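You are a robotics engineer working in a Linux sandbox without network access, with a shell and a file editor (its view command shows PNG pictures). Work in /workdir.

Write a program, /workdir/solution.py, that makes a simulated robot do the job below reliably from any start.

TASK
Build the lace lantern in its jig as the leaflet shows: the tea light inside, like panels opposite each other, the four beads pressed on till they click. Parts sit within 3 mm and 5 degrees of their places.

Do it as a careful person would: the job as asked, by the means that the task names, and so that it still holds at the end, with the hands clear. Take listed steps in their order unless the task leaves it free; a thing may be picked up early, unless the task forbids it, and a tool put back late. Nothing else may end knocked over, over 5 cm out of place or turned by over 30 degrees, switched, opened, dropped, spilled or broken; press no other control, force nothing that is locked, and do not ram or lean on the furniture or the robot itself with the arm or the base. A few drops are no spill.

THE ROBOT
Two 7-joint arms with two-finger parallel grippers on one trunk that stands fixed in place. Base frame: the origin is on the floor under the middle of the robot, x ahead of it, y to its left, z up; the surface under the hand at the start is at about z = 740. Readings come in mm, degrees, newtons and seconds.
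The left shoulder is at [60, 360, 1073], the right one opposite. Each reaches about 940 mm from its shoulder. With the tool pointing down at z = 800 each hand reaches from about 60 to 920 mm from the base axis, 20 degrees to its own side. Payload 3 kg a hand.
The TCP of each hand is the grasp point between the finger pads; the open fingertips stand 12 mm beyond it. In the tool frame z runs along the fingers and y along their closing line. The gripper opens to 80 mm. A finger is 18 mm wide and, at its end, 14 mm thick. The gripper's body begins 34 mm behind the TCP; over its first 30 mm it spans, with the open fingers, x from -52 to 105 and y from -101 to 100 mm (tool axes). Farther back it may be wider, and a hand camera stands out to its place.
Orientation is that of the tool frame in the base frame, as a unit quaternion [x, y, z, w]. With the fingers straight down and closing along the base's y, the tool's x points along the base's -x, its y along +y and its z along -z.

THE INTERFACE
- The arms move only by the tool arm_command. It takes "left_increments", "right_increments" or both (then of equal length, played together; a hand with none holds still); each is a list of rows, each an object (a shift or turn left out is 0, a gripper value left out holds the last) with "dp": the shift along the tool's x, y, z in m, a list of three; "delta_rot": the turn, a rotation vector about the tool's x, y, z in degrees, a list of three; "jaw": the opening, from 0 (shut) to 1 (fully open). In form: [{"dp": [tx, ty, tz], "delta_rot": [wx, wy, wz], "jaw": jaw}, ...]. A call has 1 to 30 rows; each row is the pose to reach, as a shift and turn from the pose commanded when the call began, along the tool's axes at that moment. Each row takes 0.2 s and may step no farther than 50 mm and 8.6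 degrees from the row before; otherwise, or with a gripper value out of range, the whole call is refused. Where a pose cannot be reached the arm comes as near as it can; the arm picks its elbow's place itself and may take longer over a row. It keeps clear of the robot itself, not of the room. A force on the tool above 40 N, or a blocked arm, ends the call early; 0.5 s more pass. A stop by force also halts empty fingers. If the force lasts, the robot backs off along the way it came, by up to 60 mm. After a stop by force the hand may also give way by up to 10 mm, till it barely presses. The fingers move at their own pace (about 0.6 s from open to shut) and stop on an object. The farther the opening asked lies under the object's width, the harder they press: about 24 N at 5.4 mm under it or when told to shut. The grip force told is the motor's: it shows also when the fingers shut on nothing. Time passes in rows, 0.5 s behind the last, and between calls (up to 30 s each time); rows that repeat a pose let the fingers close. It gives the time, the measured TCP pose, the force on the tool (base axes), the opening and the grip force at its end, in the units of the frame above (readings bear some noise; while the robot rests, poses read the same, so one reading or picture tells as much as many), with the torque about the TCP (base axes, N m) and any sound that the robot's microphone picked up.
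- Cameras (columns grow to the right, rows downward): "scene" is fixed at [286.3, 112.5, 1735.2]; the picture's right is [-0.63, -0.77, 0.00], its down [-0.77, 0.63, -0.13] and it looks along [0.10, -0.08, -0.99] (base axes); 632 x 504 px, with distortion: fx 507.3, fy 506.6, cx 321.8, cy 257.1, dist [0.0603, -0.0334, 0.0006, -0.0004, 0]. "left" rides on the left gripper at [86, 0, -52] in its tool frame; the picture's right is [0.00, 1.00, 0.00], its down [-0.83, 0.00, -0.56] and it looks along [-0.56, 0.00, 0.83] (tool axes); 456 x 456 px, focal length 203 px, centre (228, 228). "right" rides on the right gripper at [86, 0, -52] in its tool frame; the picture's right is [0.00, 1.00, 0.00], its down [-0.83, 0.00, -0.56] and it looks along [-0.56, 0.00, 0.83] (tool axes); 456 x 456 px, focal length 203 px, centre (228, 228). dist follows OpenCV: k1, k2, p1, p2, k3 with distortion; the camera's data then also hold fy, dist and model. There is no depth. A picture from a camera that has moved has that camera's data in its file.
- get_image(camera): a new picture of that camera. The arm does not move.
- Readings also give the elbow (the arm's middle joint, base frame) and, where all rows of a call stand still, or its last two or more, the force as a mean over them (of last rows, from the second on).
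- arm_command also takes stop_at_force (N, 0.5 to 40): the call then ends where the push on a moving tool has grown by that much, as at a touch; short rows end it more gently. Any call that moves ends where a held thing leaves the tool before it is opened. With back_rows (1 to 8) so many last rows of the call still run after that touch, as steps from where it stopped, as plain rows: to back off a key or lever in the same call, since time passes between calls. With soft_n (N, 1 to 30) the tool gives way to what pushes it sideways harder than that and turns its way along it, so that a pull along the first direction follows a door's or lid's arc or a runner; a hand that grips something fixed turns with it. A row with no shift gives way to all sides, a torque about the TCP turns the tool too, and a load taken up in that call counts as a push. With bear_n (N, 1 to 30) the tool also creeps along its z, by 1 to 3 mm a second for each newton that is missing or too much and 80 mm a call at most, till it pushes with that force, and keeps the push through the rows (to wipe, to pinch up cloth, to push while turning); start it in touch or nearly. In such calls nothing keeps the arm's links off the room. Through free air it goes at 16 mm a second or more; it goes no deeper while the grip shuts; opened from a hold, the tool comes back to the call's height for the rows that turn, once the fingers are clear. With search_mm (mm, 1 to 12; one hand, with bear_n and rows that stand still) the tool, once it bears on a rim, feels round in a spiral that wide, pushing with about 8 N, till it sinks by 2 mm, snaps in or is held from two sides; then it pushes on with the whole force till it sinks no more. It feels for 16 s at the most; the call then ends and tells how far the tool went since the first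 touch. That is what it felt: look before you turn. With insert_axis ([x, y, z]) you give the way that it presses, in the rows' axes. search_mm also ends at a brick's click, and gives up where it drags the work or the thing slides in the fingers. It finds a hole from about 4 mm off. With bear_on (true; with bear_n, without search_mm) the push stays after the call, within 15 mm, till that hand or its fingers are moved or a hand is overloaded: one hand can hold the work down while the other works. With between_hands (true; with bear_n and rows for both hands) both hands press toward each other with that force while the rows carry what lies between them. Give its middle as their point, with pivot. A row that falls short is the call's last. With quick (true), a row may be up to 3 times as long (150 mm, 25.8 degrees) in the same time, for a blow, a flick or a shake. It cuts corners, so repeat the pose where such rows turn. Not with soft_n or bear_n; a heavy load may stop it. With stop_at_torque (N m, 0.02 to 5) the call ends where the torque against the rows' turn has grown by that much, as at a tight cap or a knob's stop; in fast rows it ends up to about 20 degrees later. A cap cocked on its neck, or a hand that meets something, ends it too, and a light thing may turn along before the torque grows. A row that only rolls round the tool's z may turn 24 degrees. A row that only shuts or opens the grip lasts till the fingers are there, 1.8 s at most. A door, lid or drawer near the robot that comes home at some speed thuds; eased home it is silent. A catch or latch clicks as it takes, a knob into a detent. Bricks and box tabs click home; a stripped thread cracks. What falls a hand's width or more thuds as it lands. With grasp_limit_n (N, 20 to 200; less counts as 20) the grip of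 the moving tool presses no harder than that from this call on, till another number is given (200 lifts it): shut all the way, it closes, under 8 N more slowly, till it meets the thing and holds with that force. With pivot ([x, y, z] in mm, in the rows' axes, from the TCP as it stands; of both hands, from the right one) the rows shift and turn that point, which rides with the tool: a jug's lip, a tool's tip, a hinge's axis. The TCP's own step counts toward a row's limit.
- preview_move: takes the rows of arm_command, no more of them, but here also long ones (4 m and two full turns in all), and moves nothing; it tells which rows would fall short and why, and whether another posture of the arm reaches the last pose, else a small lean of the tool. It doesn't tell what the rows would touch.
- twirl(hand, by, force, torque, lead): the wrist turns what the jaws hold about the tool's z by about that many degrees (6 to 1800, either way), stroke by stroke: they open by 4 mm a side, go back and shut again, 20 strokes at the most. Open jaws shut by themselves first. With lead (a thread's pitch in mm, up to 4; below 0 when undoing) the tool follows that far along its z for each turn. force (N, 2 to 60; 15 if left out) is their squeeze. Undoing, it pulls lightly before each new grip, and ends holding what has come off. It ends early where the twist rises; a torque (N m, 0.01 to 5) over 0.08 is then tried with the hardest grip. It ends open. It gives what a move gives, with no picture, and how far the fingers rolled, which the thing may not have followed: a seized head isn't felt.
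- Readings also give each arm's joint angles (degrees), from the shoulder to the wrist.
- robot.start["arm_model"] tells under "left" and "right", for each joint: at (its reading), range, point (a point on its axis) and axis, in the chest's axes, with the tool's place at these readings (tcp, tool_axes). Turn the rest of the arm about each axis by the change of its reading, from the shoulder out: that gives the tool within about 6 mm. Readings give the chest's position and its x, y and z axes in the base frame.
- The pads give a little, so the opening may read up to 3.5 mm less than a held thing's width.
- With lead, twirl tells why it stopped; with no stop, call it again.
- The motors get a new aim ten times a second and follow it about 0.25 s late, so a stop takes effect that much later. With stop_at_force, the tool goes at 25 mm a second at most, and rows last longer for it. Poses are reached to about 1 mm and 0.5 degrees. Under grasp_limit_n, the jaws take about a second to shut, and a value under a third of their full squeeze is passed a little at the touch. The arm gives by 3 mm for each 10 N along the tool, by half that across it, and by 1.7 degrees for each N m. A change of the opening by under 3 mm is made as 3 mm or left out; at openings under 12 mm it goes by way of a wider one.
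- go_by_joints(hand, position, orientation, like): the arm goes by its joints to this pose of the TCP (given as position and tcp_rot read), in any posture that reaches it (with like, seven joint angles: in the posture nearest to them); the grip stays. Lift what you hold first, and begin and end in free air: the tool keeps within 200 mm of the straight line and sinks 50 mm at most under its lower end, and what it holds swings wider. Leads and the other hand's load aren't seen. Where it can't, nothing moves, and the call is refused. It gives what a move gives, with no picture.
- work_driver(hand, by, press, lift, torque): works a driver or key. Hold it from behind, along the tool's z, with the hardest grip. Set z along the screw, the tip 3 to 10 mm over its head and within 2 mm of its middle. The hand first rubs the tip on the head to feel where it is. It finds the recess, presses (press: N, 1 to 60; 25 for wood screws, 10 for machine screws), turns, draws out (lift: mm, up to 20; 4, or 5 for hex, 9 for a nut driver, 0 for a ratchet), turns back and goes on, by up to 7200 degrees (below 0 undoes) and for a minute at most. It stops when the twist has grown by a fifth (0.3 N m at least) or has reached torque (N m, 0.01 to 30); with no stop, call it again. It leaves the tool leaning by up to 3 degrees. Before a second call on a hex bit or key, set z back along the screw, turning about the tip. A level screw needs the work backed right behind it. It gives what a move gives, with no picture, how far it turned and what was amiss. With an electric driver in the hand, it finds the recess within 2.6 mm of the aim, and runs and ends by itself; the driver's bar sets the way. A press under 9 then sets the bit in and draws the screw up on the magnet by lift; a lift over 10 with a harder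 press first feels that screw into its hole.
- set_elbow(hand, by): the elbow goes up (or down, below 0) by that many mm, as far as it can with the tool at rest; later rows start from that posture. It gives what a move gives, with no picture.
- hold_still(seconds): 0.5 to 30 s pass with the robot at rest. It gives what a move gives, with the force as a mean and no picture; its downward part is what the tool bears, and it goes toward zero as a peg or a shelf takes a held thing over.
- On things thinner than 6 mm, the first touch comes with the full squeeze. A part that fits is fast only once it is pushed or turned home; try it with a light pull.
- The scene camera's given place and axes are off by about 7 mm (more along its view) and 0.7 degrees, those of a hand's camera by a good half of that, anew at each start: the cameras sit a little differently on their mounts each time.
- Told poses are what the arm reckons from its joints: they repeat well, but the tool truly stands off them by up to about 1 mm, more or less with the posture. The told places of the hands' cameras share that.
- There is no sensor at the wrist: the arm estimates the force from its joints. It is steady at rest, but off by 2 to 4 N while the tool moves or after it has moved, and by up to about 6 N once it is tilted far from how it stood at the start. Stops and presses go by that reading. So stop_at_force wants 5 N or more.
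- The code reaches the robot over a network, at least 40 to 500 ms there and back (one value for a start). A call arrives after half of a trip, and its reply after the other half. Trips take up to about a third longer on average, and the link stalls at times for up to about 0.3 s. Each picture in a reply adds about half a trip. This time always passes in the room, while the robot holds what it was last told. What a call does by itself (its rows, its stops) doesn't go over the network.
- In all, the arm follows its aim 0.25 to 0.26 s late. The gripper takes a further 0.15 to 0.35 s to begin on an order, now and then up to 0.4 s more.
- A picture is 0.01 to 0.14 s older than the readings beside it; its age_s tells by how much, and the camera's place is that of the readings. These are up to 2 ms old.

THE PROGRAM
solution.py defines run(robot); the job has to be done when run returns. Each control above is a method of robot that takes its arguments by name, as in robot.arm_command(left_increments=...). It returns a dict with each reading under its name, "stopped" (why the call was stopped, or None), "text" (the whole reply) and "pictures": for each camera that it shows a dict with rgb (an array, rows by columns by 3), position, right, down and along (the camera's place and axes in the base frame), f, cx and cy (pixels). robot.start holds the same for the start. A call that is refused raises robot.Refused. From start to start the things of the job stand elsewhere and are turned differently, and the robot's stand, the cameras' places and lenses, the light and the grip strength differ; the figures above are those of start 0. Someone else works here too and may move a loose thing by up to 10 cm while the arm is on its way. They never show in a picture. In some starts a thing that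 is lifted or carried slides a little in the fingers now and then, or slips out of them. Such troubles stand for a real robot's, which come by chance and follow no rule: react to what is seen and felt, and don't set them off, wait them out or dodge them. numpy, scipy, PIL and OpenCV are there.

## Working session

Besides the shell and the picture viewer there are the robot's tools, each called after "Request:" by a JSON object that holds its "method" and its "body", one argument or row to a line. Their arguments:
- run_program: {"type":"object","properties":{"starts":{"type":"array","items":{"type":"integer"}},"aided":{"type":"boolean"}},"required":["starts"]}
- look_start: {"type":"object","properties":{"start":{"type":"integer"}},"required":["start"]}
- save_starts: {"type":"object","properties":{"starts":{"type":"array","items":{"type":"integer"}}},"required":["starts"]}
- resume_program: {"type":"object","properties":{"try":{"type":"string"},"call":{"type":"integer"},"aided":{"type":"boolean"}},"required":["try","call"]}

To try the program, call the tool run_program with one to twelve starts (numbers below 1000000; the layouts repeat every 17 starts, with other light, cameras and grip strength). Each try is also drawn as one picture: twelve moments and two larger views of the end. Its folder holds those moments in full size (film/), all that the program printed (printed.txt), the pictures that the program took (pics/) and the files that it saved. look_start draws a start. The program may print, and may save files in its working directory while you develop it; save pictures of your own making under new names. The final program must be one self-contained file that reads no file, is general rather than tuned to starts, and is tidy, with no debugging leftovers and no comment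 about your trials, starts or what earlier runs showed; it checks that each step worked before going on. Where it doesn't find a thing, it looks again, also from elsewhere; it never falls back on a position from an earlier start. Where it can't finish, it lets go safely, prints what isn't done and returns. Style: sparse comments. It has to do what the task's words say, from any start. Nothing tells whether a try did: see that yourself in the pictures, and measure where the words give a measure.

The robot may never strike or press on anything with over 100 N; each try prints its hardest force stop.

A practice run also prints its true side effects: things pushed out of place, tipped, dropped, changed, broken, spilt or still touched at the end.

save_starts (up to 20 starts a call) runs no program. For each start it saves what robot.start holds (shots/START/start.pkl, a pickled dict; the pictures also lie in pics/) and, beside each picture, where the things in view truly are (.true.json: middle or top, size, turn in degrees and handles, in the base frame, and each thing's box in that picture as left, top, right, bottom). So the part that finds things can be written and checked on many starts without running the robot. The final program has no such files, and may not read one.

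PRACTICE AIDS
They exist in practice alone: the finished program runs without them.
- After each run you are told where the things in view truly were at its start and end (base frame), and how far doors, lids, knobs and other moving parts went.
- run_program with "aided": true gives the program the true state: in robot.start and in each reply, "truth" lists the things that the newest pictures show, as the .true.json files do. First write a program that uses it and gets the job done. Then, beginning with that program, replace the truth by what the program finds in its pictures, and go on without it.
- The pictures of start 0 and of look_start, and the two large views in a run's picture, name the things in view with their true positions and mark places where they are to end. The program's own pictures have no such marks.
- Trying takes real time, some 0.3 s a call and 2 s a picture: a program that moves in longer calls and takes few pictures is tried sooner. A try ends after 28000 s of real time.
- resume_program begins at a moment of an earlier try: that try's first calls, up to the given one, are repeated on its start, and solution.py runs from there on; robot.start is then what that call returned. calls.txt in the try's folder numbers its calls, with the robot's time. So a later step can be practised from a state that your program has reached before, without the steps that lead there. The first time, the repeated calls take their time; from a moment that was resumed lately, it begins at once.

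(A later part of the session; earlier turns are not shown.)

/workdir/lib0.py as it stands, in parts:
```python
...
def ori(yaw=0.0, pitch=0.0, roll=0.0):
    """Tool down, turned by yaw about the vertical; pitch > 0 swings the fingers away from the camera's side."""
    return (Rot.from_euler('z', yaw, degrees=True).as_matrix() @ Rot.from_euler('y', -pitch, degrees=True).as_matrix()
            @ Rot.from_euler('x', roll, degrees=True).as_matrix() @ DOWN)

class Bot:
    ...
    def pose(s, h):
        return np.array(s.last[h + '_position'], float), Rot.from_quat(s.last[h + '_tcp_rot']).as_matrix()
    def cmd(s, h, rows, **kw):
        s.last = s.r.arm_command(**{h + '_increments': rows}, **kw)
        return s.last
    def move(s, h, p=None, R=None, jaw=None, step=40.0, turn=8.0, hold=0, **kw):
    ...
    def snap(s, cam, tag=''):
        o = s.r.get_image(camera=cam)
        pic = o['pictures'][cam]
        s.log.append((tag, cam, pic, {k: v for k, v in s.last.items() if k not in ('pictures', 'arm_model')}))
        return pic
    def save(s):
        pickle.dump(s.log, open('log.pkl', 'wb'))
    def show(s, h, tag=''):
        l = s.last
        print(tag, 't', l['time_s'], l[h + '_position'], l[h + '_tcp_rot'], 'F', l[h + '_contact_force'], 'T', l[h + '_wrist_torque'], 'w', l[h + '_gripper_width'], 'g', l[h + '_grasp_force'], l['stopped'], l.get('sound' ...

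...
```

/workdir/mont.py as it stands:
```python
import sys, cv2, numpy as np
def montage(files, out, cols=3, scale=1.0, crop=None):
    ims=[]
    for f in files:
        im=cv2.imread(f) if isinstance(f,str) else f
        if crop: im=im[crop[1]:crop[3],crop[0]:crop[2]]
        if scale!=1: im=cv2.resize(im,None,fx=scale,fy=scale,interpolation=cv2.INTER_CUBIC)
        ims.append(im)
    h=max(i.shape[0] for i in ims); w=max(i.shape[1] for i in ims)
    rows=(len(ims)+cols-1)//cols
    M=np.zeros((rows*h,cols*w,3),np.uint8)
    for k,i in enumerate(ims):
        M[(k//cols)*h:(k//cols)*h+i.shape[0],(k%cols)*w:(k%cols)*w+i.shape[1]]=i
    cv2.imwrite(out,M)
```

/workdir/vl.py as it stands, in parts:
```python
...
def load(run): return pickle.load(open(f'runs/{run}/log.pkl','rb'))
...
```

Request:
{"method": "run_program", "body": {
  "starts": [0]
}}

```text
start 0: the program crashed; ended at 54 s after 38 calls; force stops 0; side effects: none; picture: runs/006_start0/film.png
truly, at the start (base frame, mm): lantern post middle [564.0, 115.0, 813.0], turned -90.0 degrees; lantern post middle [564.0, 175.0, 813.0], turned -90.0 degrees; lantern post middle [504.0, 115.0, 813.0], turned -90.0 degrees; lantern post middle [504.0, 175.0, 813.0], turned -90.0 degrees; pink lace panel middle [579.0, -175.0, 796.0], turned -90.0 degrees; pink lace panel middle [475.0, -175.0, 796.0], turned -90.0 degrees; teal lace panel middle [527.0, -175.0, 796.0], turned -90.0 degrees; teal lace panel middle [423.0, -175.0, 796.0], turned -90.0 degrees; battery tea light middle [388.0, -24.0, 767.0], turned 102.0 degrees; lantern top frame middle [394.0, 215.0, 760.0], turned -90.0 degrees; lantern roof middle [548.0, -306.0, 771.0], turned 118.0 degrees; pearl end bead middle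 [623.0, 61.0, 749.0], turned 47.0 degrees; pearl end bead middle [455.0, 134.0, 757.0], turned -22.0 degrees; pearl end bead middle [342.0, 110.0, 757.0], turned -60.0 degrees; pearl end bead middle [337.0, -244.0, 757.0], turned 175.0 degrees; lantern leaflet middle [781.0, -99.0, 873.0], turned -93.0 degrees
truly, at the end (base frame, mm): lantern post middle [564.0, 115.0, 813.0], turned -90.0 degrees; lantern post middle [564.0, 175.0, 813.0], turned -90.0 degrees; lantern post middle [504.0, 115.0, 813.0], turned -90.0 degrees; lantern post middle [504.0, 175.0, 813.0], turned -90.0 degrees; pink lace panel middle [579.0, -175.0, 796.0], turned -90.0 degrees; pink lace panel middle [475.0, -175.0, 796.0], turned -90.0 degrees; teal lace panel middle [527.0, -175.0, 796.0], turned -90.0 degrees; teal lace panel middle [423.0, -175.0, 796.0], turned -90.0 degrees; battery tea light middle [388.0, -24.0, 767.0], turned 102.0 degrees; lantern top frame middle [394.0, 215.0, 760.0], turned -90.0 degrees; lantern roof middle [548.0, -306.0, 771.0], turned 118.0 degrees; pearl end bead middle [623.0, 61.0, 749.0], turned 47.0 degrees; pearl end bead middle [455.0, 134.0, 757.0], turned -22.0 degrees; pearl end bead middle [342.0, 110.0, 757.0], turned -60.0 degrees; pearl end bead middle [337.0, -244.0, 757.0], turned 175.0 degrees; lantern base middle [504.0, -15.0, 757.0], turned -90.0 degrees
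z5
    [ 0.4 -0.6  0.   0.   0.   0. ]
    [ 0.   -0.1   0.1   0.    0.   -0.11]
    [-0.1 -0.1 -0.7  0.   0.   0. ]
    [ 0.1   1.   -0.1   0.    0.   -0.11]
    [-0.2  -0.5   0.2   0.    0.    0.46]
    [-0.2 -0.1  0.2  0.   0.   0. ]
xyz+yaw
    [ 0.1  -0.2   0.    0.   -0.11 -0.11]
    [-0.2   0.5  -0.3   0.11 -0.11  0.  ]
    [ 0.7  -0.5   0.   -0.11  0.11  0.  ]
    [-0.8   0.8  -0.2  -0.11  0.    0.  ]
    [ 0.6  -0.2   0.    0.    0.   -0.11]
    [-0.1   0.    0.4   0.   -0.11 -0.11]
all
    [ 0.2   0.   -0.5   0.23  0.    0.34]
    [-0.1   0.1   0.3   0.    0.34 -0.11]
    [-0.3  -0.1   0.2   0.    0.11  0.  ]
    [-0.1  -0.4   0.4   0.    0.    0.11]
    [-0.5   0.1  -0.7  -0.11 -0.23  0.  ]
    [ 0.3   0.4  -0.1   0.23 -0.11  0.  ]
slow
    [-0.4  -0.2   0.8  -0.11  0.23  0.11]
    [ 0.6  -0.1  -0.5  -0.34 -0.11 -0.11]
    [-0.6  -0.1   0.    0.34  0.    0.  ]
    [ 0.6   0.4  -0.1  -0.34  0.    0.  ]
    [ 0.5   0.1  -0.1   0.46 -0.11  0.11]
    [ 0.1   0.    0.5  -0.34  0.   -0.34]
osc
    [ 0.1  -0.4   0.1   0.    0.23 -0.11]
    [-0.2   0.3  -0.7   0.34 -0.11  0.  ]
    [-0.2  -0.9   0.6  -0.11  0.11  0.  ]
    [0.9  0.7  0.5  0.   0.11 0.34]
    [ 0.1   0.6  -0.3  -0.23 -0.23  0.11]
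    [-0.2  -0.4   0.3   0.23  0.11 -0.23]
z5
    [-11.4  -11.8    0.2   -0.08   0.08  12.5 ]
Traceback (most recent call last):
  File "solution.py", line 69, in run
    b.cmd(h, rows); print('   ', err(p, R))
    ~~~~~^^^^^^^^^
  File "solution.py", line 17, in cmd
    s.last = s.r.arm_command(**{h + '_increments': rows}, **kw)
             ~~~~~~~~~~~~~~~^^^^^^^^^^^^^^^^^^^^^^^^^^^^^^^^^^^
Refused: row 1 steps farther than a row can; nothing moved
```

```bash
cd /workdir && head -36 $(ls -d runs/* | tail -1)/printed.txt
```

```text
z5
    [ 0.4 -0.6  0.   0.   0.   0. ]
    [ 0.   -0.1   0.1   0.    0.   -0.11]
    [-0.1 -0.1 -0.7  0.   0.   0. ]
    [ 0.1   1.   -0.1   0.    0.   -0.11]
    [-0.2  -0.5   0.2   0.    0.    0.46]
    [-0.2 -0.1  0.2  0.   0.   0. ]
xyz+yaw
    [ 0.1  -0.2   0.    0.   -0.11 -0.11]
    [-0.2   0.5  -0.3   0.11 -0.11  0.  ]
    [ 0.7  -0.5   0.   -0.11  0.11  0.  ]
    [-0.8   0.8  -0.2  -0.11  0.    0.  ]
    [ 0.6  -0.2   0.    0.    0.   -0.11]
    [-0.1   0.    0.4   0.   -0.11 -0.11]
all
    [ 0.2   0.   -0.5   0.23  0.    0.34]
    [-0.1   0.1   0.3   0.    0.34 -0.11]
    [-0.3  -0.1   0.2   0.    0.11  0.  ]
    [-0.1  -0.4   0.4   0.    0.    0.11]
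    [-0.5   0.1  -0.7  -0.11 -0.23  0.  ]
    [ 0.3   0.4  -0.1   0.23 -0.11  0.  ]
slow
    [-0.4  -0.2   0.8  -0.11  0.23  0.11]
    [ 0.6  -0.1  -0.5  -0.34 -0.11 -0.11]
    [-0.6  -0.1   0.    0.34  0.    0.  ]
    [ 0.6   0.4  -0.1  -0.34  0.    0.  ]
    [ 0.5   0.1  -0.1   0.46 -0.11  0.11]
    [ 0.1   0.    0.5  -0.34  0.   -0.34]
osc
    [ 0.1  -0.4   0.1   0.    0.23 -0.11]
    [-0.2   0.3  -0.7   0.34 -0.11  0.  ]
    [-0.2  -0.9   0.6  -0.11  0.11  0.  ]
    [0.9  0.7  0.5  0.   0.11 0.34]
    [ 0.1   0.6  -0.3  -0.23 -0.23  0.11]
    [-0.2  -0.4   0.3   0.23  0.11 -0.23]
z5
```

```bash
cd /workdir
cat >> lib0.py <<'E'

def rz(a): return Rot.from_euler('z', a, degrees=True).as_matrix()
def settle(b, h, p, R, tip=(0, 0, 0), tol=0.2, tries=14, ztol=0.8):
    tip = np.array(tip, float); p = np.array(p, float)
    b.move(h, p, R, hold=1)
    for k in range(tries):
        q, S = b.pose(h)
        e = q + S @ tip - p - R @ tip
        if np.hypot(e[0], e[1]) < tol and abs(e[2]) < ztol: break
        d = S.T @ (-e); w = Rot.from_matrix(S.T @ R).as_rotvec(degrees=True)
        up = S.T @ [0, 0, 2.0]
        b.cmd(h, [dict(dp=list((up + d * .6) / 1000))] + [dict(dp=list(d * .6 / 1000))] * 2)
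    print('settled', k, e.round(2))
def lower(b, h, d, f=6, step=1.0, **kw):
    q, S = b.pose(h); n = int(np.ceil(d / step))
    return b.cmd(h, [dict(dp=list(S.T @ [0, 0, -d * k / n / 1000])) for k in range(1, n + 1)], stop_at_force=f, **kw)
E
cat lib0.py > solution.py && cat >> solution.py <<'E'

def run(robot):
    np.set_printoptions(precision=2, suppress=True, linewidth=200)
    b = Bot(robot); h = 'left'
    b.move('right', [450, -350, 1050])
    W = lambda x, y, z: np.array([502.5, -13.5, 765.3]) + rz(-0.23) @ [x, y, z - 766]
    R = ori(-0.23, 0)
    b.move(h, W(0, 130, 920), R, jaw=32); b.snap(h, 'above')
    settle(b, h, W(0, 130, 850), R); b.snap(h, 'open')
    b.cmd(h, [dict(jaw=0)]); b.show(h, 'shut'); b.snap(h, 'shut')
    lower(b, h, -0.0 + 0.01)
    q, S = b.pose(h)
    b.move(h, q + [0, 0, 25], R, step=5); b.show(h, 'lift'); b.snap(h, 'lift')
    b.move(h, W(-42, 42, 880), R, step=20); b.show(h, 'over'); b.snap(h, 'over')
    for off in ((2, 0), (0, 2), (0, 1), (1, 0), (0, .5), (.5, 0), (0, 0)):
        settle(b, h, W(-42 + off[0], 42 + off[1], 868), R, tip=(0, 0, 100)); b.snap(h, f'hover {off}')
        lower(b, h, 14); b.show(h, f'{off}'); b.snap(h, f'down {off}')
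        q, S = b.pose(h)
        if off == (0, 0): break
        b.move(h, [q[0], q[1], 870], R, step=4); b.show(h, '  up')
    b.cmd(h, [dict(jaw=0.4)]); b.snap(h, 'released')
    b.move(h, q + [0, 0, 60], R, step=10); b.snap(h, 'left')
    b.save()
E
```

```text
(no output)
```

Request:
{"method": "run_program", "body": {
  "starts": [0]
}}

```text
start 0: the program ran to its end; ended at 120 s after 115 calls; force stops 0; side effects: none; picture: runs/007_start0/film.png
truly, at the start (base frame, mm): lantern post middle [564.0, 115.0, 813.0], turned -90.0 degrees; lantern post middle [564.0, 175.0, 813.0], turned -90.0 degrees; lantern post middle [504.0, 115.0, 813.0], turned -90.0 degrees; lantern post middle [504.0, 175.0, 813.0], turned -90.0 degrees; pink lace panel middle [579.0, -175.0, 796.0], turned -90.0 degrees; pink lace panel middle [475.0, -175.0, 796.0], turned -90.0 degrees; teal lace panel middle [527.0, -175.0, 796.0], turned -90.0 degrees; teal lace panel middle [423.0, -175.0, 796.0], turned -90.0 degrees; battery tea light middle [388.0, -24.0, 767.0], turned 102.0 degrees; lantern top frame middle [394.0, 215.0, 760.0], turned -90.0 degrees; lantern roof middle [548.0, -306.0, 771.0], turned 118.0 degrees; pearl end bead middle [623.0, 61.0, 749.0], turned 47.0 degrees; pearl end bead middle [455.0, 134.0, 757.0], turned -22.0 degrees; pearl end bead middle [342.0, 110.0, 757.0], turned -60.0 degrees; pearl end bead middle [337.0, -244.0, 757.0], turned 175.0 degrees; lantern leaflet middle [781.0, -99.0, 873.0], turned -93.0 degrees
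truly, at the end (base frame, mm): lantern post middle [564.0, 115.0, 813.0], turned -90.0 degrees; lantern post middle [564.0, 175.0, 813.0], turned -90.0 degrees; lantern post middle [462.0, 27.0, 817.0], turned -90.0 degrees; lantern post middle [504.0, 175.0, 813.0], turned -90.0 degrees; pink lace panel middle [579.0, -175.0, 796.0], turned -90.0 degrees; pink lace panel middle [475.0, -175.0, 796.0], turned -90.0 degrees; teal lace panel middle [527.0, -175.0, 796.0], turned -90.0 degrees; teal lace panel middle [423.0, -175.0, 796.0], turned -90.0 degrees; battery tea light middle [388.0, -24.0, 767.0], turned 102.0 degrees; lantern top frame middle [394.0, 215.0, 760.0], turned -90.0 degrees; lantern roof middle [548.0, -306.0, 771.0], turned 118.0 degrees; pearl end bead middle [623.0, 61.0, 749.0], turned 47.0 degrees; pearl end bead middle [455.0, 134.0, 757.0], turned -22.0 degrees; pearl end bead middle [342.0, 110.0, 757.0], turned -60.0 degrees; pearl end bead middle [337.0, -244.0, 757.0], turned 175.0 degrees; lantern base middle [504.0, -15.0, 757.0], turned -90.0 degrees
8 [0.12 0.13 0.  ]
(0, 2) t 41.0 [460.5, 30.4, 865.6] [0.002, 1.0, 0.0, 0.004] F [-1.8, -1.4, -0.3] T [0.2, -0.18, 0.25] w 15.8 g 23.9 stopped in row 6 (left hand): the force on the tool changed by as much as was asked; the commanded pose now lies on the row's line, as far along as the tool got None
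  up t 42.2 [460.2, 30.5, 870.0] [0.002, 1.0, -0.001, -0.003] F [-2.6, 0.7, -0.5] T [0.0, -0.19, -0.01] w 15.8 g 23.8 None None
settled 7 [ 0.03 -0.07 -0.1 ]
(0, 1) t 53.1 [460.6, 29.6, 865.5] [0.002, 1.0, 0.0, 0.001] F [-1.8, -1.0, 1.0] T [0.27, -0.23, 0.2] w 15.8 g 24.4 stopped in row 4 (left hand): the force on the tool changed by as much as was asked; the commanded pose now lies on the row's line, as far along as the tool got None
  up t 54.3 [460.6, 29.3, 869.0] [0.002, 1.0, 0.0, 0.001] F [-2.0, 0.5, 1.0] T [0.02, -0.24, -0.06] w 15.8 g 23.9 None None
settled 13 [-0.87 -0.06 -0.4 ]
(1, 0) t 74.0 [461.9, 28.5, 865.3] [0.002, 1.0, 0.0, 0.001] F [-1.3, 0.4, -1.8] T [-0.05, -0.22, 0.06] w 15.8 g 24.1 stopped in row 6 (left hand): the force on the tool changed by as much as was asked; the commanded pose now lies on the row's line, as far along as the tool got None
  up t 75.2 [461.9, 28.2, 869.9] [0.002, 1.0, 0.0, 0.001] F [-0.7, 0.3, -1.5] T [-0.03, -0.1, -0.09] w 15.8 g 23.5 None None
settled 13 [0.33 0.23 0.  ]
(0, 0.5) t 94.8 [461.7, 29.5, 865.5] [0.002, 1.0, -0.001, -0.003] F [-1.3, -0.6, 0.3] T [0.07, -0.2, 0.21] w 15.8 g 24.4 stopped in row 6 (left hand): the force on the tool changed by as much as was asked; the commanded pose now lies on the row's line, as far along as the tool got None
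  up t 96.0 [461.5, 29.4, 869.3] [0.002, 1.0, 0.003, 0.0] F [-1.0, 0.4, 0.1] T [0.07, -0.15, 0.02] w 15.8 g 24.3 None None
settled 7 [-0.07 -0.07 -0.1 ]
(0.5, 0) t 107.4 [460.8, 29.7, 865.3] [0.002, 1.0, -0.004, 0.001] F [-2.5, 0.0, 1.0] T [0.06, -0.28, 0.1] w 15.8 g 23.8 stopped in row 6 (left hand): the force on the tool changed by as much as was asked; the commanded pose now lies on the row's line, as far along as the tool got None
  up t 108.5 [460.7, 29.8, 870.1] [0.002, 1.0, 0.003, 0.0] F [-1.7, -1.2, 0.4] T [0.16, -0.25, -0.07] w 15.8 g 23.8 None None
settled 4 [-0.17 -0.07  0.  ]
(0, 0) t 116.3 [461.2, 28.8, 865.3] [0.002, 1.0, -0.002, -0.003] F [-2.2, -0.8, 1.3] T [0.13, -0.27, 0.26] w 15.8 g 24.2 stopped in row 6 (left hand): the force on the tool changed by as much as was asked; the commanded pose now lies on the row's line, as far along as the tool got None
```

```bash
cd /workdir && head -9 runs/007_start0/printed.txt; python3 -c "
from vl import *
show('007_start0',[1,2,3,4,5,6,17,18,19,20],'v/a.png',5,3.2,(170,95,286,300))
"
```

```text
settled 9 [-0.12  0.    0.3 ]
shut t 17.3 [502.9, 116.4, 849.6] [0.003, 1.0, 0.002, -0.001] F [-2.3, -1.3, 0.0] T [0.22, -0.27, 0.17] w 15.8 g 24.3 None None
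lift t 20.1 [503.4, 116.6, 874.1] [0.002, 1.0, 0.002, -0.001] F [-1.2, -1.0, -1.2] T [0.08, -0.14, -0.1] w 15.8 g 24.3 None None
over t 21.8 [460.4, 27.9, 880.0] [0.002, 1.0, -0.004, 0.001] F [-1.8, 0.3, 0.2] T [0.16, -0.19, 0.07] w 15.8 g 24.0 None None
settled 2 [0.13 0.04 0.1 ]
(2, 0) t 27.4 [463.6, 28.7, 865.5] [0.002, 1.0, -0.001, -0.003] F [-0.9, -0.5, 0.0] T [0.14, -0.09, 0.2] w 15.8 g 24.4 stopped in row 6 (left hand): the force on the tool changed by as much as was asked; the commanded pose now lies on the row's line, as far along as the tool got None
  up t 28.5 [463.1, 28.4, 870.2] [0.002, 1.0, 0.003, 0.0] F [-1.2, 0.3, -0.5] T [0.07, -0.12, -0.1] w 15.8 g 24.3 None None
settled 8 [0.12 0.13 0.  ]
(0, 2) t 41.0 [460.5, 30.4, 865.6] [0.002, 1.0, 0.0, 0.004] F [-1.8, -1.4, -0.3] T [0.2, -0.18, 0.25] w 15.8 g 23.9 stopped in row 6 (left hand): the force on the tool changed by as much as was asked; the commanded pose now lies on the row's line, as far along as the tool got None
```

View /workdir/v/a.png

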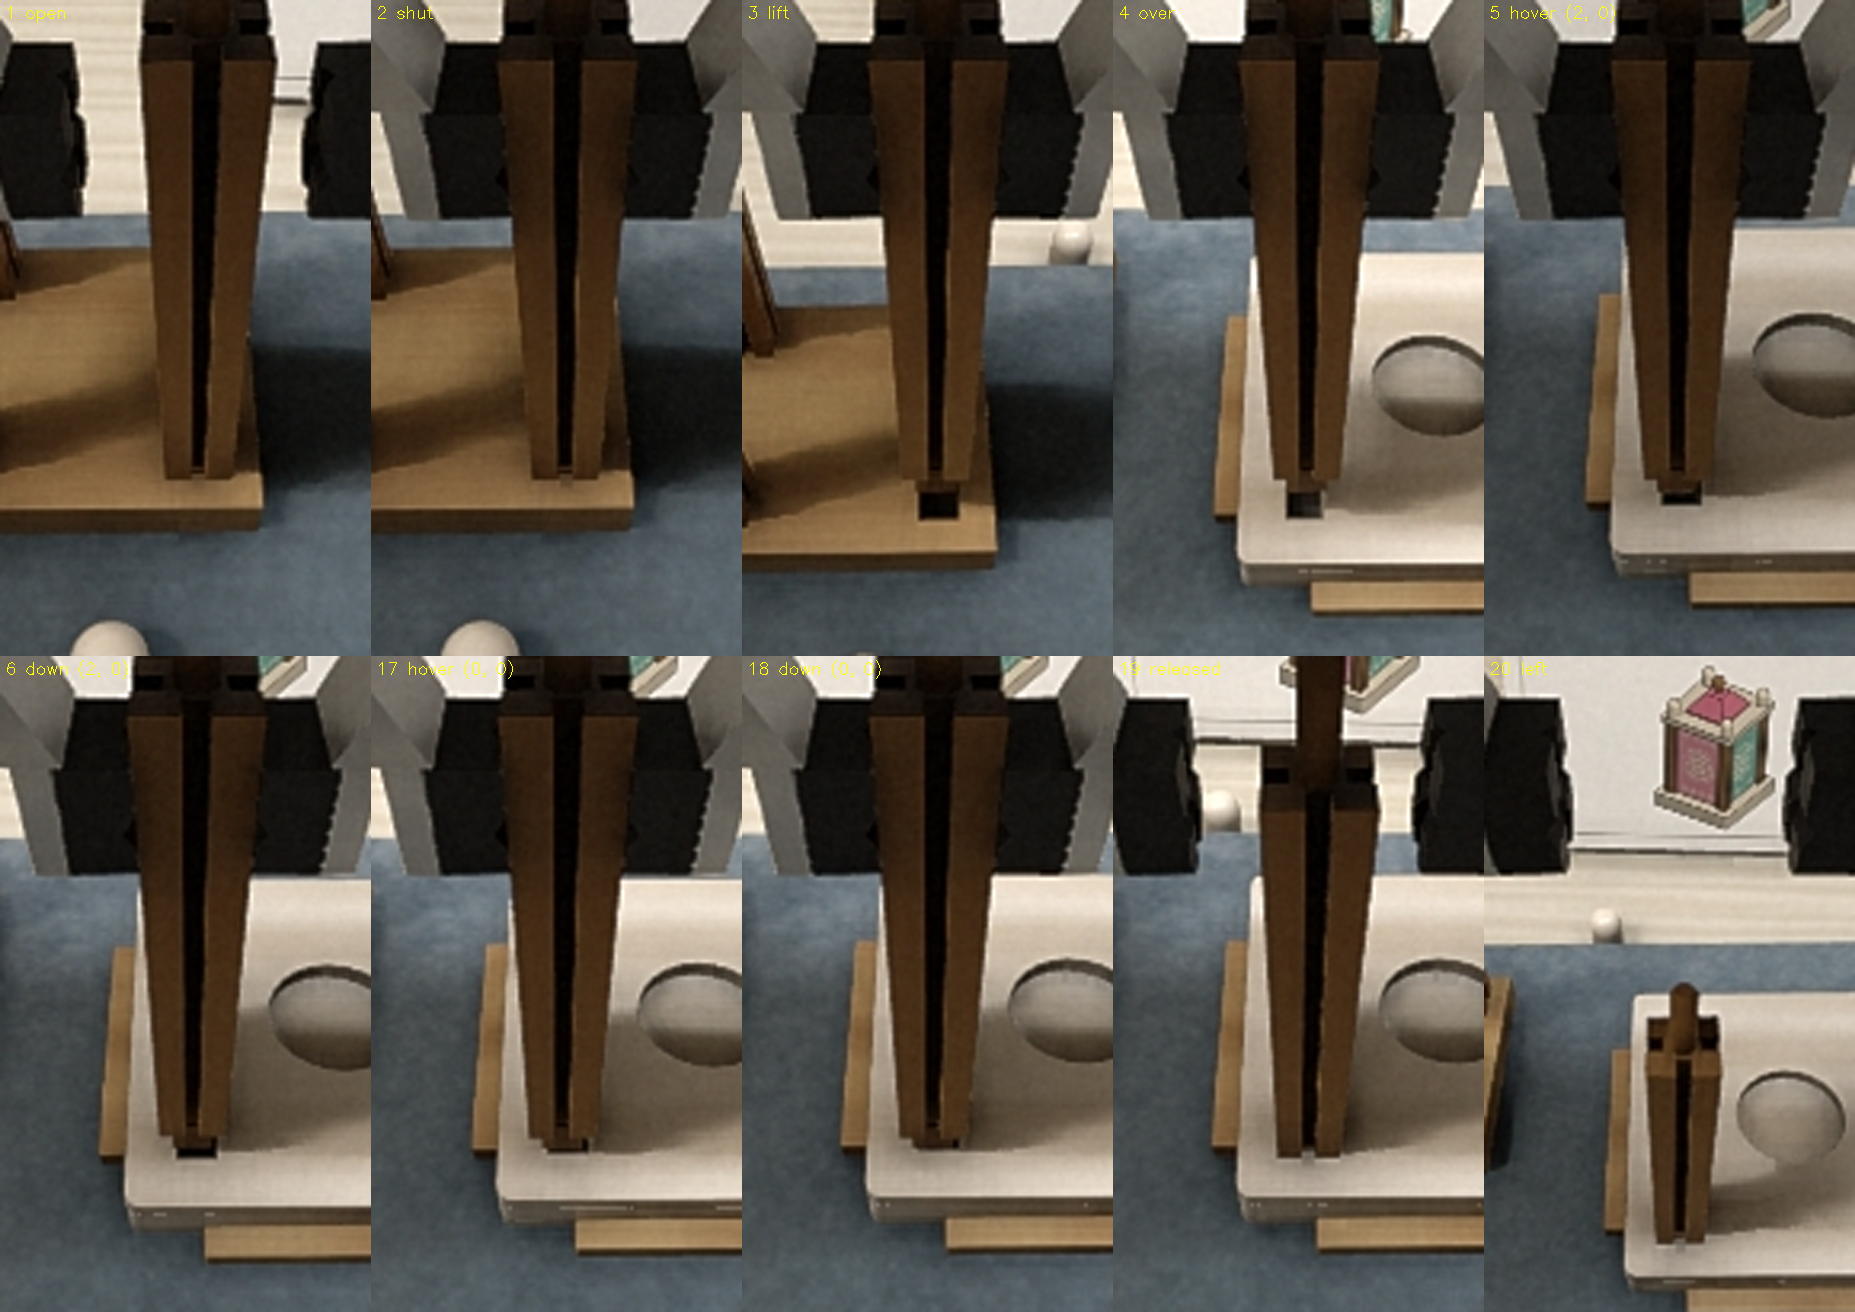

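```bash
cd /workdir
cat lib0.py > solution.py && cat >> solution.py <<'E'

def run(robot):
    import time
    np.set_printoptions(precision=2, suppress=True, linewidth=200)
    b = Bot(robot); h = 'left'
    b.move('right', [450, -350, 1050])
    W = lambda x, y, z: np.array([502.5, -13.5, 765.3]) + rz(-0.23) @ [x, y, z - 766]
    R = ori(-0.23, 0)
    for src, dst, off in (((0, 130), (42, -42), (0, 0)), ((60, 130), (42, 42), (1.5, -1)), ((0, 190), (-42, -42), (-1.5, -1)), ((60, 190), (-42, 42), (1, -2.5))):
        b.move(h, W(*src, 920), R, jaw=32)
        settle(b, h, W(*src, 850), R, tol=0.5)
        b.cmd(h, [dict(jaw=0)])
        q, S = b.pose(h)
        b.move(h, q + [0, 0, 25], R, step=5); b.move(h, q + [0, 0, 150], R, step=20)
        b.move(h, W(*dst, 1000), R, step=20); b.move(h, W(*dst, 875), R, step=20)
        settle(b, h, W(dst[0] + off[0], dst[1] + off[1], 868), R, tip=(0, 0, 100), tol=0.5); b.snap(h, f'hover {off}'); b.show(h)
        b.cmd(h, [dict()] * 2, bear_n=6, search_mm=4); b.show(h, f'{off}'); b.snap(h, f'down {off}')
        print([l for l in b.last['text'].split('\n') if not l.startswith(('left', 'right', 'chest'))])
        q, S = b.pose(h)
        b.cmd(h, [dict(jaw=0.4)]); b.snap(h, 'released')
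        b.move(h, q + [0, 0, 80], R, step=10)
    b.save()
E
```

```text
(no output)
```

Request:
{"method": "run_program", "body": {
  "starts": [0]
}}

```text
start 0: the program ran to its end; ended at 119 s after 67 calls; force stops 0; side effects: none; picture: runs/008_start0/film.png
truly, at the start (base frame, mm): lantern post middle [564.0, 115.0, 813.0], turned -90.0 degrees; lantern post middle [564.0, 175.0, 813.0], turned -90.0 degrees; lantern post middle [504.0, 115.0, 813.0], turned -90.0 degrees; lantern post middle [504.0, 175.0, 813.0], turned -90.0 degrees; pink lace panel middle [579.0, -175.0, 796.0], turned -90.0 degrees; pink lace panel middle [475.0, -175.0, 796.0], turned -90.0 degrees; teal lace panel middle [527.0, -175.0, 796.0], turned -90.0 degrees; teal lace panel middle [423.0, -175.0, 796.0], turned -90.0 degrees; battery tea light middle [388.0, -24.0, 767.0], turned 102.0 degrees; lantern top frame middle [394.0, 215.0, 760.0], turned -90.0 degrees; lantern roof middle [548.0, -306.0, 771.0], turned 118.0 degrees; pearl end bead middle [623.0, 61.0, 749.0], turned 47.0 degrees; pearl end bead middle [455.0, 134.0, 757.0], turned -22.0 degrees; pearl end bead middle [342.0, 110.0, 757.0], turned -60.0 degrees; pearl end bead middle [337.0, -244.0, 757.0], turned 175.0 degrees; lantern leaflet middle [781.0, -99.0, 873.0], turned -93.0 degrees
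truly, at the end (base frame, mm): lantern post middle [545.0, 27.0, 817.0], turned -90.0 degrees; lantern post middle [461.0, 27.0, 817.0], turned -90.0 degrees; lantern post middle [545.0, -57.0, 817.0], turned -91.0 degrees; lantern post middle [462.0, -57.0, 817.0], turned -90.0 degrees; pink lace panel middle [579.0, -175.0, 796.0], turned -90.0 degrees; pink lace panel middle [475.0, -175.0, 796.0], turned -90.0 degrees; teal lace panel middle [527.0, -175.0, 796.0], turned -90.0 degrees; teal lace panel middle [423.0, -175.0, 796.0], turned -90.0 degrees; battery tea light middle [388.0, -24.0, 767.0], turned 102.0 degrees; lantern top frame middle [394.0, 215.0, 760.0], turned -90.0 degrees; lantern roof middle [548.0, -306.0, 771.0], turned 118.0 degrees; pearl end bead middle [623.0, 61.0, 749.0], turned 47.0 degrees; pearl end bead middle [455.0, 134.0, 757.0], turned -22.0 degrees; pearl end bead middle [342.0, 110.0, 757.0], turned -60.0 degrees; pearl end bead middle [337.0, -244.0, 757.0], turned 175.0 degrees; lantern base middle [503.0, -15.0, 757.0], turned -90.0 degrees
settled 1 [ 0.08  0.   -0.1 ]
settled 3 [-0.13 -0.33 -0.2 ]
 t 20.0 [544.6, -56.6, 867.1] [0.001, 1.0, 0.003, -0.002] F [-1.4, -1.7, -0.6] T [0.26, -0.17, 0.12] w 15.8 g 24.3 None None
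(0, 0) t 38.4 [544.8, -56.4, 850.9] [0.012, 1.0, -0.003, -0.001] F [-0.8, -2.1, 6.3] T [-0.25, -0.22, 0.04] w 15.8 g 24.2 None None
['time_s: 38.4', 'the left tool went since the first touch: [-0.3, 0.6, -2.0]']
settled 1 [-0.02  0.14 -0.4 ]
settled 1 [ 0.34 -0.23 -0.2 ]
 t 57.6 [546.5, 26.5, 867.1] [0.0, 1.0, 0.003, 0.0] F [-1.9, 0.2, 0.3] T [0.07, -0.15, 0.06] w 15.8 g 24.1 None None
(1.5, -1) t 61.3 [547.3, 27.1, 853.1] [0.0, 1.0, 0.001, -0.006] F [-2.4, -1.5, 1.2] T [0.12, -0.3, 0.31] w 15.8 g 24.3 stopped in row 2 (left hand): it sank and bears again, or is held from two sides; the commanded pose is now the measured one None
['time_s: 61.3', 'the left tool went since the first touch: [0.9, 0.7, -11.2]', 'stopped in row 2 (left hand): it sank and bears again, or is held from two sides; the commanded pose is now the measured one']
settled 0 [-0.26  0.1   0.7 ]
settled 2 [ 0.37  0.13 -0.4 ]
 t 81.3 [459.2, -56.6, 866.9] [0.0, 1.0, 0.002, 0.0] F [-0.7, 0.7, 0.7] T [-0.08, -0.16, 0.07] w 15.8 g 24.2 None None
(-1.5, -1) t 91.0 [463.2, -57.4, 853.3] [0.0, 1.0, 0.003, -0.002] F [-0.9, -0.6, 0.1] T [0.14, -0.14, 0.09] w 15.8 g 24.0 stopped in row 2 (left hand): it sank and bears again, or is held from two sides; the commanded pose is now the measured one None
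['time_s: 91.0', 'the left tool went since the first touch: [3.6, -0.6, -12.4]', 'stopped in row 2 (left hand): it sank and bears again, or is held from two sides; the commanded pose is now the measured one']
settled 1 [ 0.14 -0.36  0.7 ]
settled 1 [0.24 0.04 0.4 ]
 t 110.8 [462.1, 25.6, 867.7] [0.004, 1.0, 0.003, -0.001] F [-2.1, 0.1, -0.3] T [0.05, -0.26, 0.08] w 15.8 g 24.2 None None
(1, -2.5) t 115.0 [460.6, 26.4, 853.8] [0.004, 1.0, 0.002, 0.001] F [-1.0, -0.2, 1.7] T [0.09, -0.23, 0.12] w 15.8 g 24.0 stopped in row 2 (left hand): it sank and bears again, or is held from two sides; the commanded pose is now the measured one None
['time_s: 115.0', 'the left tool went since the first touch: [-1.8, 0.8, -11.6]', 'stopped in row 2 (left hand): it sank and bears again, or is held from two sides; the commanded pose is now the measured one']
```

```bash
cd /workdir; python3 -c "
from vl import *
show('008_start0',None,'v/a.png',6,2.6,(170,95,286,300))
"
```

```text
(no output)
```

View /workdir/v/a.png

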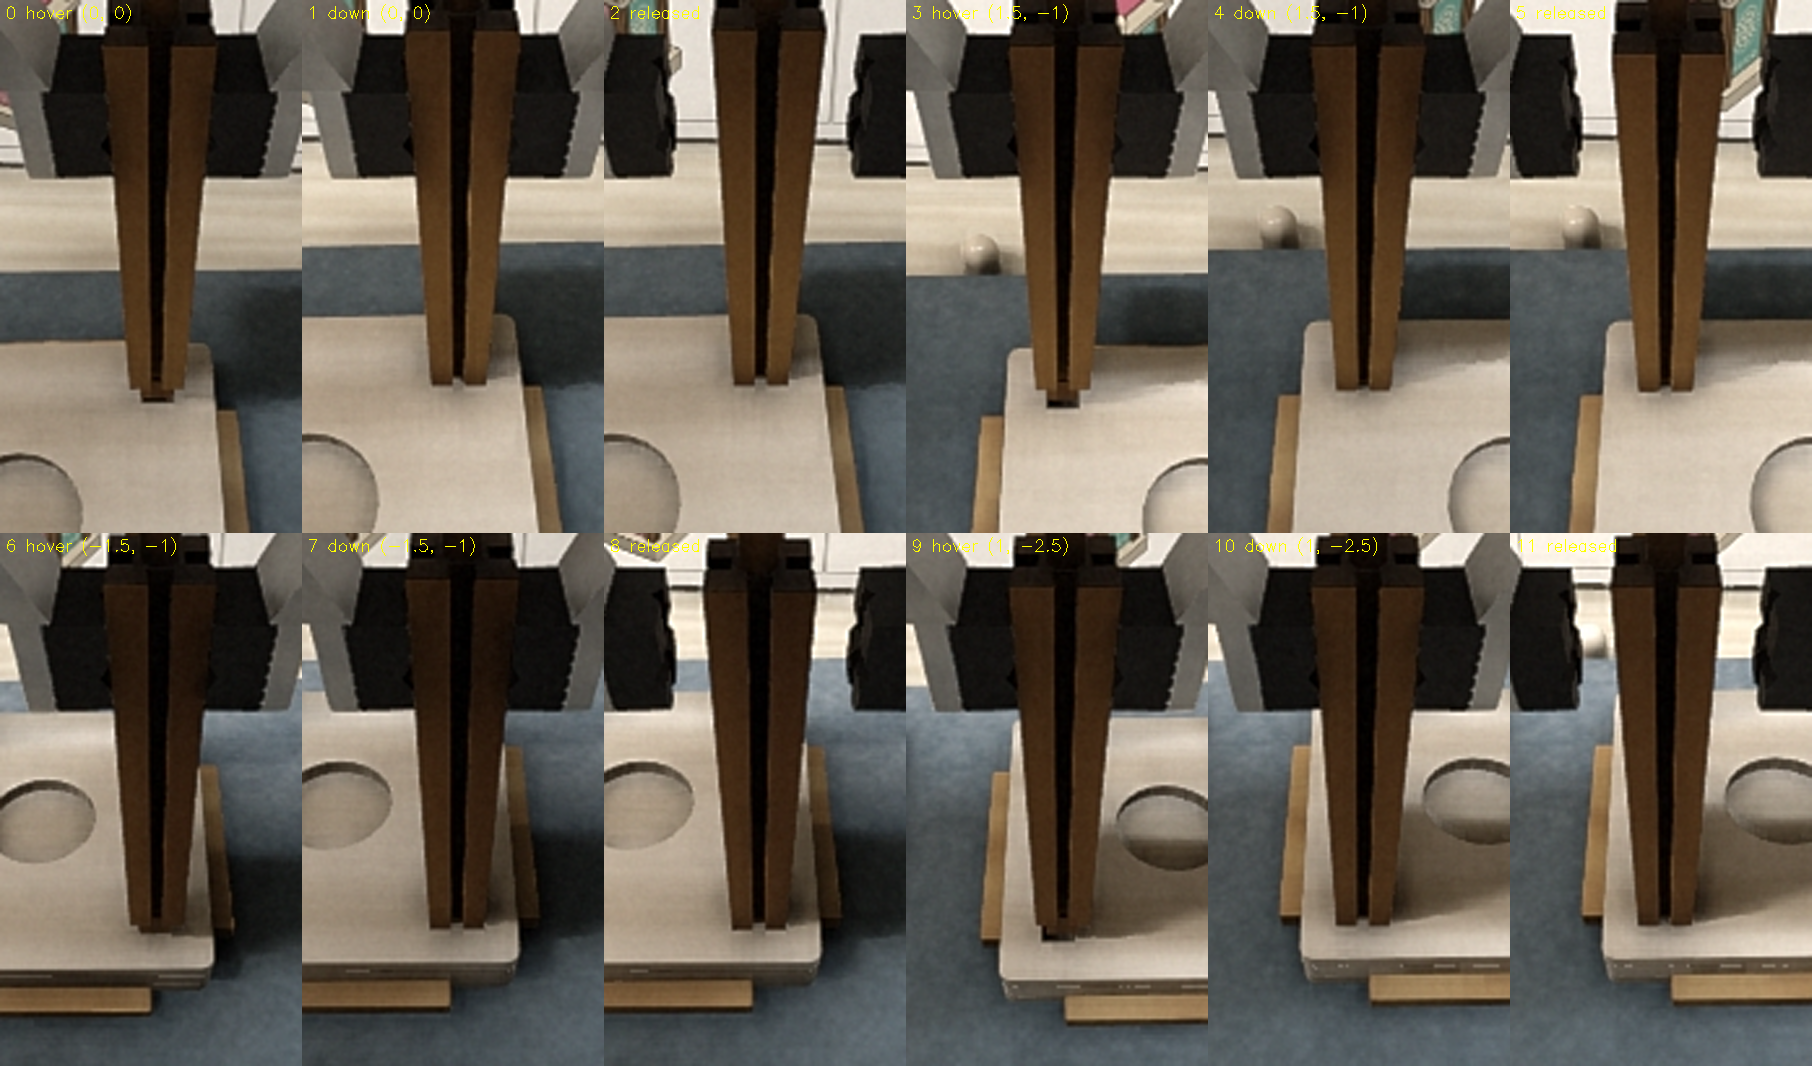

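```bash
cd /workdir
cat >> lib0.py <<'E'
def extra(b): print('    ', [l for l in b.last['text'].split('\n') if not l.startswith(('left', 'right', 'chest', 'time', 'stopped'))])
E
cat lib0.py > solution.py && cat >> solution.py <<'E'

def run(robot):
    np.set_printoptions(precision=2, suppress=True, linewidth=200)
    b = Bot(robot); h = 'right'
    b.move('left', [450, 350, 1050])
    W = lambda x, y, z: np.array([503.4, -15.2, 766.4]) + rz(-0.35) @ [x, y, z - 766]
    for sx, dst, yaw, off in ((75, (42, 0), 90, (0, 0)), (-29, (-42, 0), 90, (1.2, 0)), (23, (0, 42), 0, (1.2, 0)), (-81, (0, -42), 0, (0, 0))):
        R = ori(89.65, 0)
        b.move(h, W(sx, -160, 960), R, jaw=24); b.move(h, W(sx, -160, 880), R); b.snap(h, 'above')
        settle(b, h, W(sx, -160, 838), R, tol=0.4); b.snap(h, 'open')
        b.cmd(h, [dict(jaw=0)]); b.show(h, 'shut')
        q, S = b.pose(h)
        b.move(h, q + [0, 0, 30], R, step=5); b.move(h, q + [0, 0, 160], R, step=20); b.snap(h, 'lifted')
        R = ori(yaw - 0.35, 0)
        b.move(h, W(*dst, 1000), R, step=20); b.move(h, W(*dst, 965), R, step=10)
        settle(b, h, W(dst[0] + off[0], dst[1] + off[1], 955), R, tip=(0, 0, 90), tol=0.35); b.snap(h, f'hover {off}'); b.show(h)
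        lower(b, h, 12, 5); b.show(h, 'down'); b.snap(h, 'down')
        if b.last['stopped']:
            b.cmd(h, [dict()] * 2, bear_n=5, search_mm=3); b.show(h, f'{off}'); b.snap(h, f'searched'); extra(b)
        q, S = b.pose(h)
        if q[2] > 854: lower(b, h, q[2] - 852, 6, step=4); b.show(h, 'home'); extra(b)
        q, S = b.pose(h)
        b.cmd(h, [dict(jaw=0.25)]); b.snap(h, 'released')
        b.move(h, [q[0], q[1], 960], R, step=15)
    b.save()
E
```

```text
(no output)
```

Request:
{"method": "resume_program", "body": {
  "try": "008_start0",
  "call": 67
}}

```text
start 0: the program ran to its end; ended at 283 s after 103 calls; force stops 0; side effects: none; picture: runs/009_start0/film.png
truly, at the start (base frame, mm): lantern post middle [564.0, 115.0, 813.0], turned -90.0 degrees; lantern post middle [564.0, 175.0, 813.0], turned -90.0 degrees; lantern post middle [504.0, 115.0, 813.0], turned -90.0 degrees; lantern post middle [504.0, 175.0, 813.0], turned -90.0 degrees; pink lace panel middle [579.0, -175.0, 796.0], turned -90.0 degrees; pink lace panel middle [475.0, -175.0, 796.0], turned -90.0 degrees; teal lace panel middle [527.0, -175.0, 796.0], turned -90.0 degrees; teal lace panel middle [423.0, -175.0, 796.0], turned -90.0 degrees; battery tea light middle [388.0, -24.0, 767.0], turned 102.0 degrees; lantern top frame middle [394.0, 215.0, 760.0], turned -90.0 degrees; lantern roof middle [548.0, -306.0, 771.0], turned 118.0 degrees; pearl end bead middle [623.0, 61.0, 749.0], turned 47.0 degrees; pearl end bead middle [455.0, 134.0, 757.0], turned -22.0 degrees; pearl end bead middle [342.0, 110.0, 757.0], turned -60.0 degrees; pearl end bead middle [337.0, -244.0, 757.0], turned 175.0 degrees; lantern leaflet middle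 [781.0, -99.0, 873.0], turned -93.0 degrees
truly, at the end (base frame, mm): lantern post middle [549.0, 27.0, 818.0], turned -90.0 degrees; lantern post middle [462.0, 28.0, 817.0], turned -90.0 degrees; lantern post middle [550.0, -57.0, 818.0], turned -90.0 degrees; lantern post middle [459.0, -59.0, 818.0], turned -90.0 degrees; pink lace panel middle [550.0, -14.0, 814.0], turned -90.0 degrees; pink lace panel middle [490.0, -28.0, 789.0], turned 63.0 degrees; teal lace panel middle [505.0, 28.0, 814.0], turned 180.0 degrees; teal lace panel middle [513.0, -60.0, 885.0], turned 179.0 degrees; battery tea light middle [388.0, -24.0, 767.0], turned 102.0 degrees; lantern top frame middle [394.0, 215.0, 760.0], turned -90.0 degrees; lantern roof middle [548.0, -306.0, 771.0], turned 118.0 degrees; pearl end bead middle [623.0, 61.0, 749.0], turned 47.0 degrees; pearl end bead middle [455.0, 134.0, 757.0], turned -22.0 degrees; pearl end bead middle [342.0, 110.0, 757.0], turned -60.0 degrees; lantern base middle [504.0, -15.0, 757.0], turned -90.0 degrees; lantern project board middle [464.0, -15.0, 753.0], turned -90.0 degrees
 -0.06, -0.08] w 1.4 g 23.9 stopped in row 5 (right hand): the force on the tool changed by as much as was asked; the commanded pose now lies on the row's line, as far along as the tool got None
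(1.2, 0) t 204.4 [466.0, -14.7, 954.3] [-0.696, 0.718, 0.0, 0.0] F [-1.1, -0.3, 5.7] T [0.1, -0.23, -0.18] w 1.4 g 23.7 None None
     ['the right tool went since the first touch: [2.6, 0.0, -0.1]']
home t 205.7 [466.3, -15.0, 953.0] [-0.702, 0.712, 0.0, 0.0] F [-0.5, -0.1, 0.2] T [-0.09, -0.03, 0.0] w 1.4 g 24.2 stopped in row 3 (right hand): the force on the tool changed by as much as was asked; the commanded pose now lies on the row's line, as far along as the tool got None
     []
settled 3 [-0.12 -0.26 -0.2 ]
shut t 216.8 [525.7, -175.6, 838.3] [-0.704, 0.71, -0.002, 0.001] F [2.5, -0.3, 0.4] T [-0.08, -0.13, 0.09] w 1.8 g 24.0 None None
settled 0 [0.18 0.17 0.3 ]
 t 226.2 [504.5, 27.5, 955.7] [0.005, 1.0, -0.003, 0.003] F [0.5, 0.0, 0.5] T [-0.02, -0.04, 0.14] w 1.4 g 24.1 None None
down t 229.4 [504.5, 27.2, 944.0] [0.005, 1.0, -0.003, 0.002] F [1.5, -0.8, -0.2] T [-0.11, 0.09, 0.3] w 1.4 g 24.0 None None
home t 234.9 [504.6, 27.4, 856.1] [0.005, 1.0, -0.004, 0.002] F [0.5, -0.2, 0.8] T [0.16, -0.03, -0.01] w 1.4 g 23.8 stopped in row 23 (right hand): the force on the tool changed by as much as was asked; the commanded pose now lies on the row's line, as far along as the tool got None
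     []
settled 2 [-0.22 -0.2  -0.2 ]
shut t 247.3 [421.8, -174.8, 838.3] [-0.703, 0.711, -0.001, 0.0] F [1.8, 0.4, 0.3] T [0.02, -0.38, 0.06] w 1.8 g 24.0 None None
settled 1 [0.02 0.24 0.4 ]
 t 257.9 [502.8, -56.6, 955.8] [0.003, 1.0, -0.002, 0.002] F [-0.2, 0.3, -0.6] T [-0.18, -0.03, 0.05] w 1.4 g 23.5 None None
down t 259.4 [503.2, -56.5, 955.1] [0.003, 1.0, -0.002, 0.002] F [0.7, 1.1, -0.1] T [-0.24, 0.12, 0.11] w 1.4 g 23.6 stopped in row 4 (right hand): the force on the tool changed by as much as was asked; the commanded pose now lies on the row's line, as far along as the tool got None
(0, 0) t 276.8 [503.7, -58.0, 954.1] [0.028, 1.0, 0.002, 0.0] F [0.4, 0.9, 5.3] T [-0.04, -0.01, -0.05] w 1.4 g 24.2 None None
     ['the right tool went since the first touch: [0.2, -1.8, -0.8]']
home t 280.1 [504.0, -58.1, 914.6] [0.022, 1.0, -0.001, -0.004] F [1.8, -0.4, 2.7] T [-0.02, 0.28, -0.03] w 1.4 g 24.0 stopped in row 13 (right hand): the force on the tool changed by as much as was asked; the commanded pose now lies on the row's line, as far along as the tool got None
     []
```

```bash
cd /workdir; head -11 runs/009_start0/printed.txt | cut -c1-170; python3 -c "
from vl import *
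L=load('009_start0'); print([l[0] for l in L])
show('009_start0',range(0,14),'v/a.png',7,1.7,(148,75,308,380))
"
```

```text
settled 0 [-0.02  0.36  0.  ]
shut t 129.6 [577.6, -175.4, 838.5] [-0.705, 0.709, 0.0, 0.001] F [1.6, -0.7, -0.4] T [-0.14, -0.07, -0.08] w 1.4 g 24.4 None None
settled 11 [ 0.22 -0.02  0.1 ]
 t 151.6 [546.0, -15.1, 955.5] [-0.705, 0.709, 0.0, -0.003] F [-0.4, -0.2, 0.9] T [0.01, -0.09, -0.1] w 1.4 g 23.9 None None
down t 154.7 [546.1, -15.0, 943.5] [-0.705, 0.709, 0.0, -0.003] F [0.9, 0.5, -0.6] T [-0.15, 0.11, 0.18] w 1.4 g 23.8 None None
home t 160.3 [546.2, -14.8, 856.7] [-0.705, 0.709, 0.0, -0.003] F [1.4, -0.2, 1.9] T [0.17, 0.2, 0.04] w 1.4 g 23.9 stopped in row 23 (right hand): the force on the tool 
     []
settled 1 [-0.12 -0.38  0.3 ]
shut t 171.6 [473.6, -175.4, 838.8] [-0.704, 0.71, -0.002, 0.0] F [1.7, -0.2, -0.4] T [-0.02, -0.1, 0.08] w 1.4 g 23.9 None None
settled 4 [ 0.2   0.01 -0.2 ]
 t 185.2 [462.8, -15.2, 955.2] [-0.703, 0.711, 0.001, 0.001] F [0.4, -0.8, 0.3] T [-0.06, -0.01, 0.01] w 1.4 g 23.9 None None
['above', 'open', 'lifted', 'hover (0, 0)', 'down', 'released', 'above', 'open', 'lifted', 'hover (1.2, 0)', 'down', 'searched', 'released', 'above', 'open', 'lifted', 'hover (1.2, 0)', 'down', 'released', 'above', 'open', 'lifted', 'hover (0, 0)', 'down', 'searched', 'released']
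```

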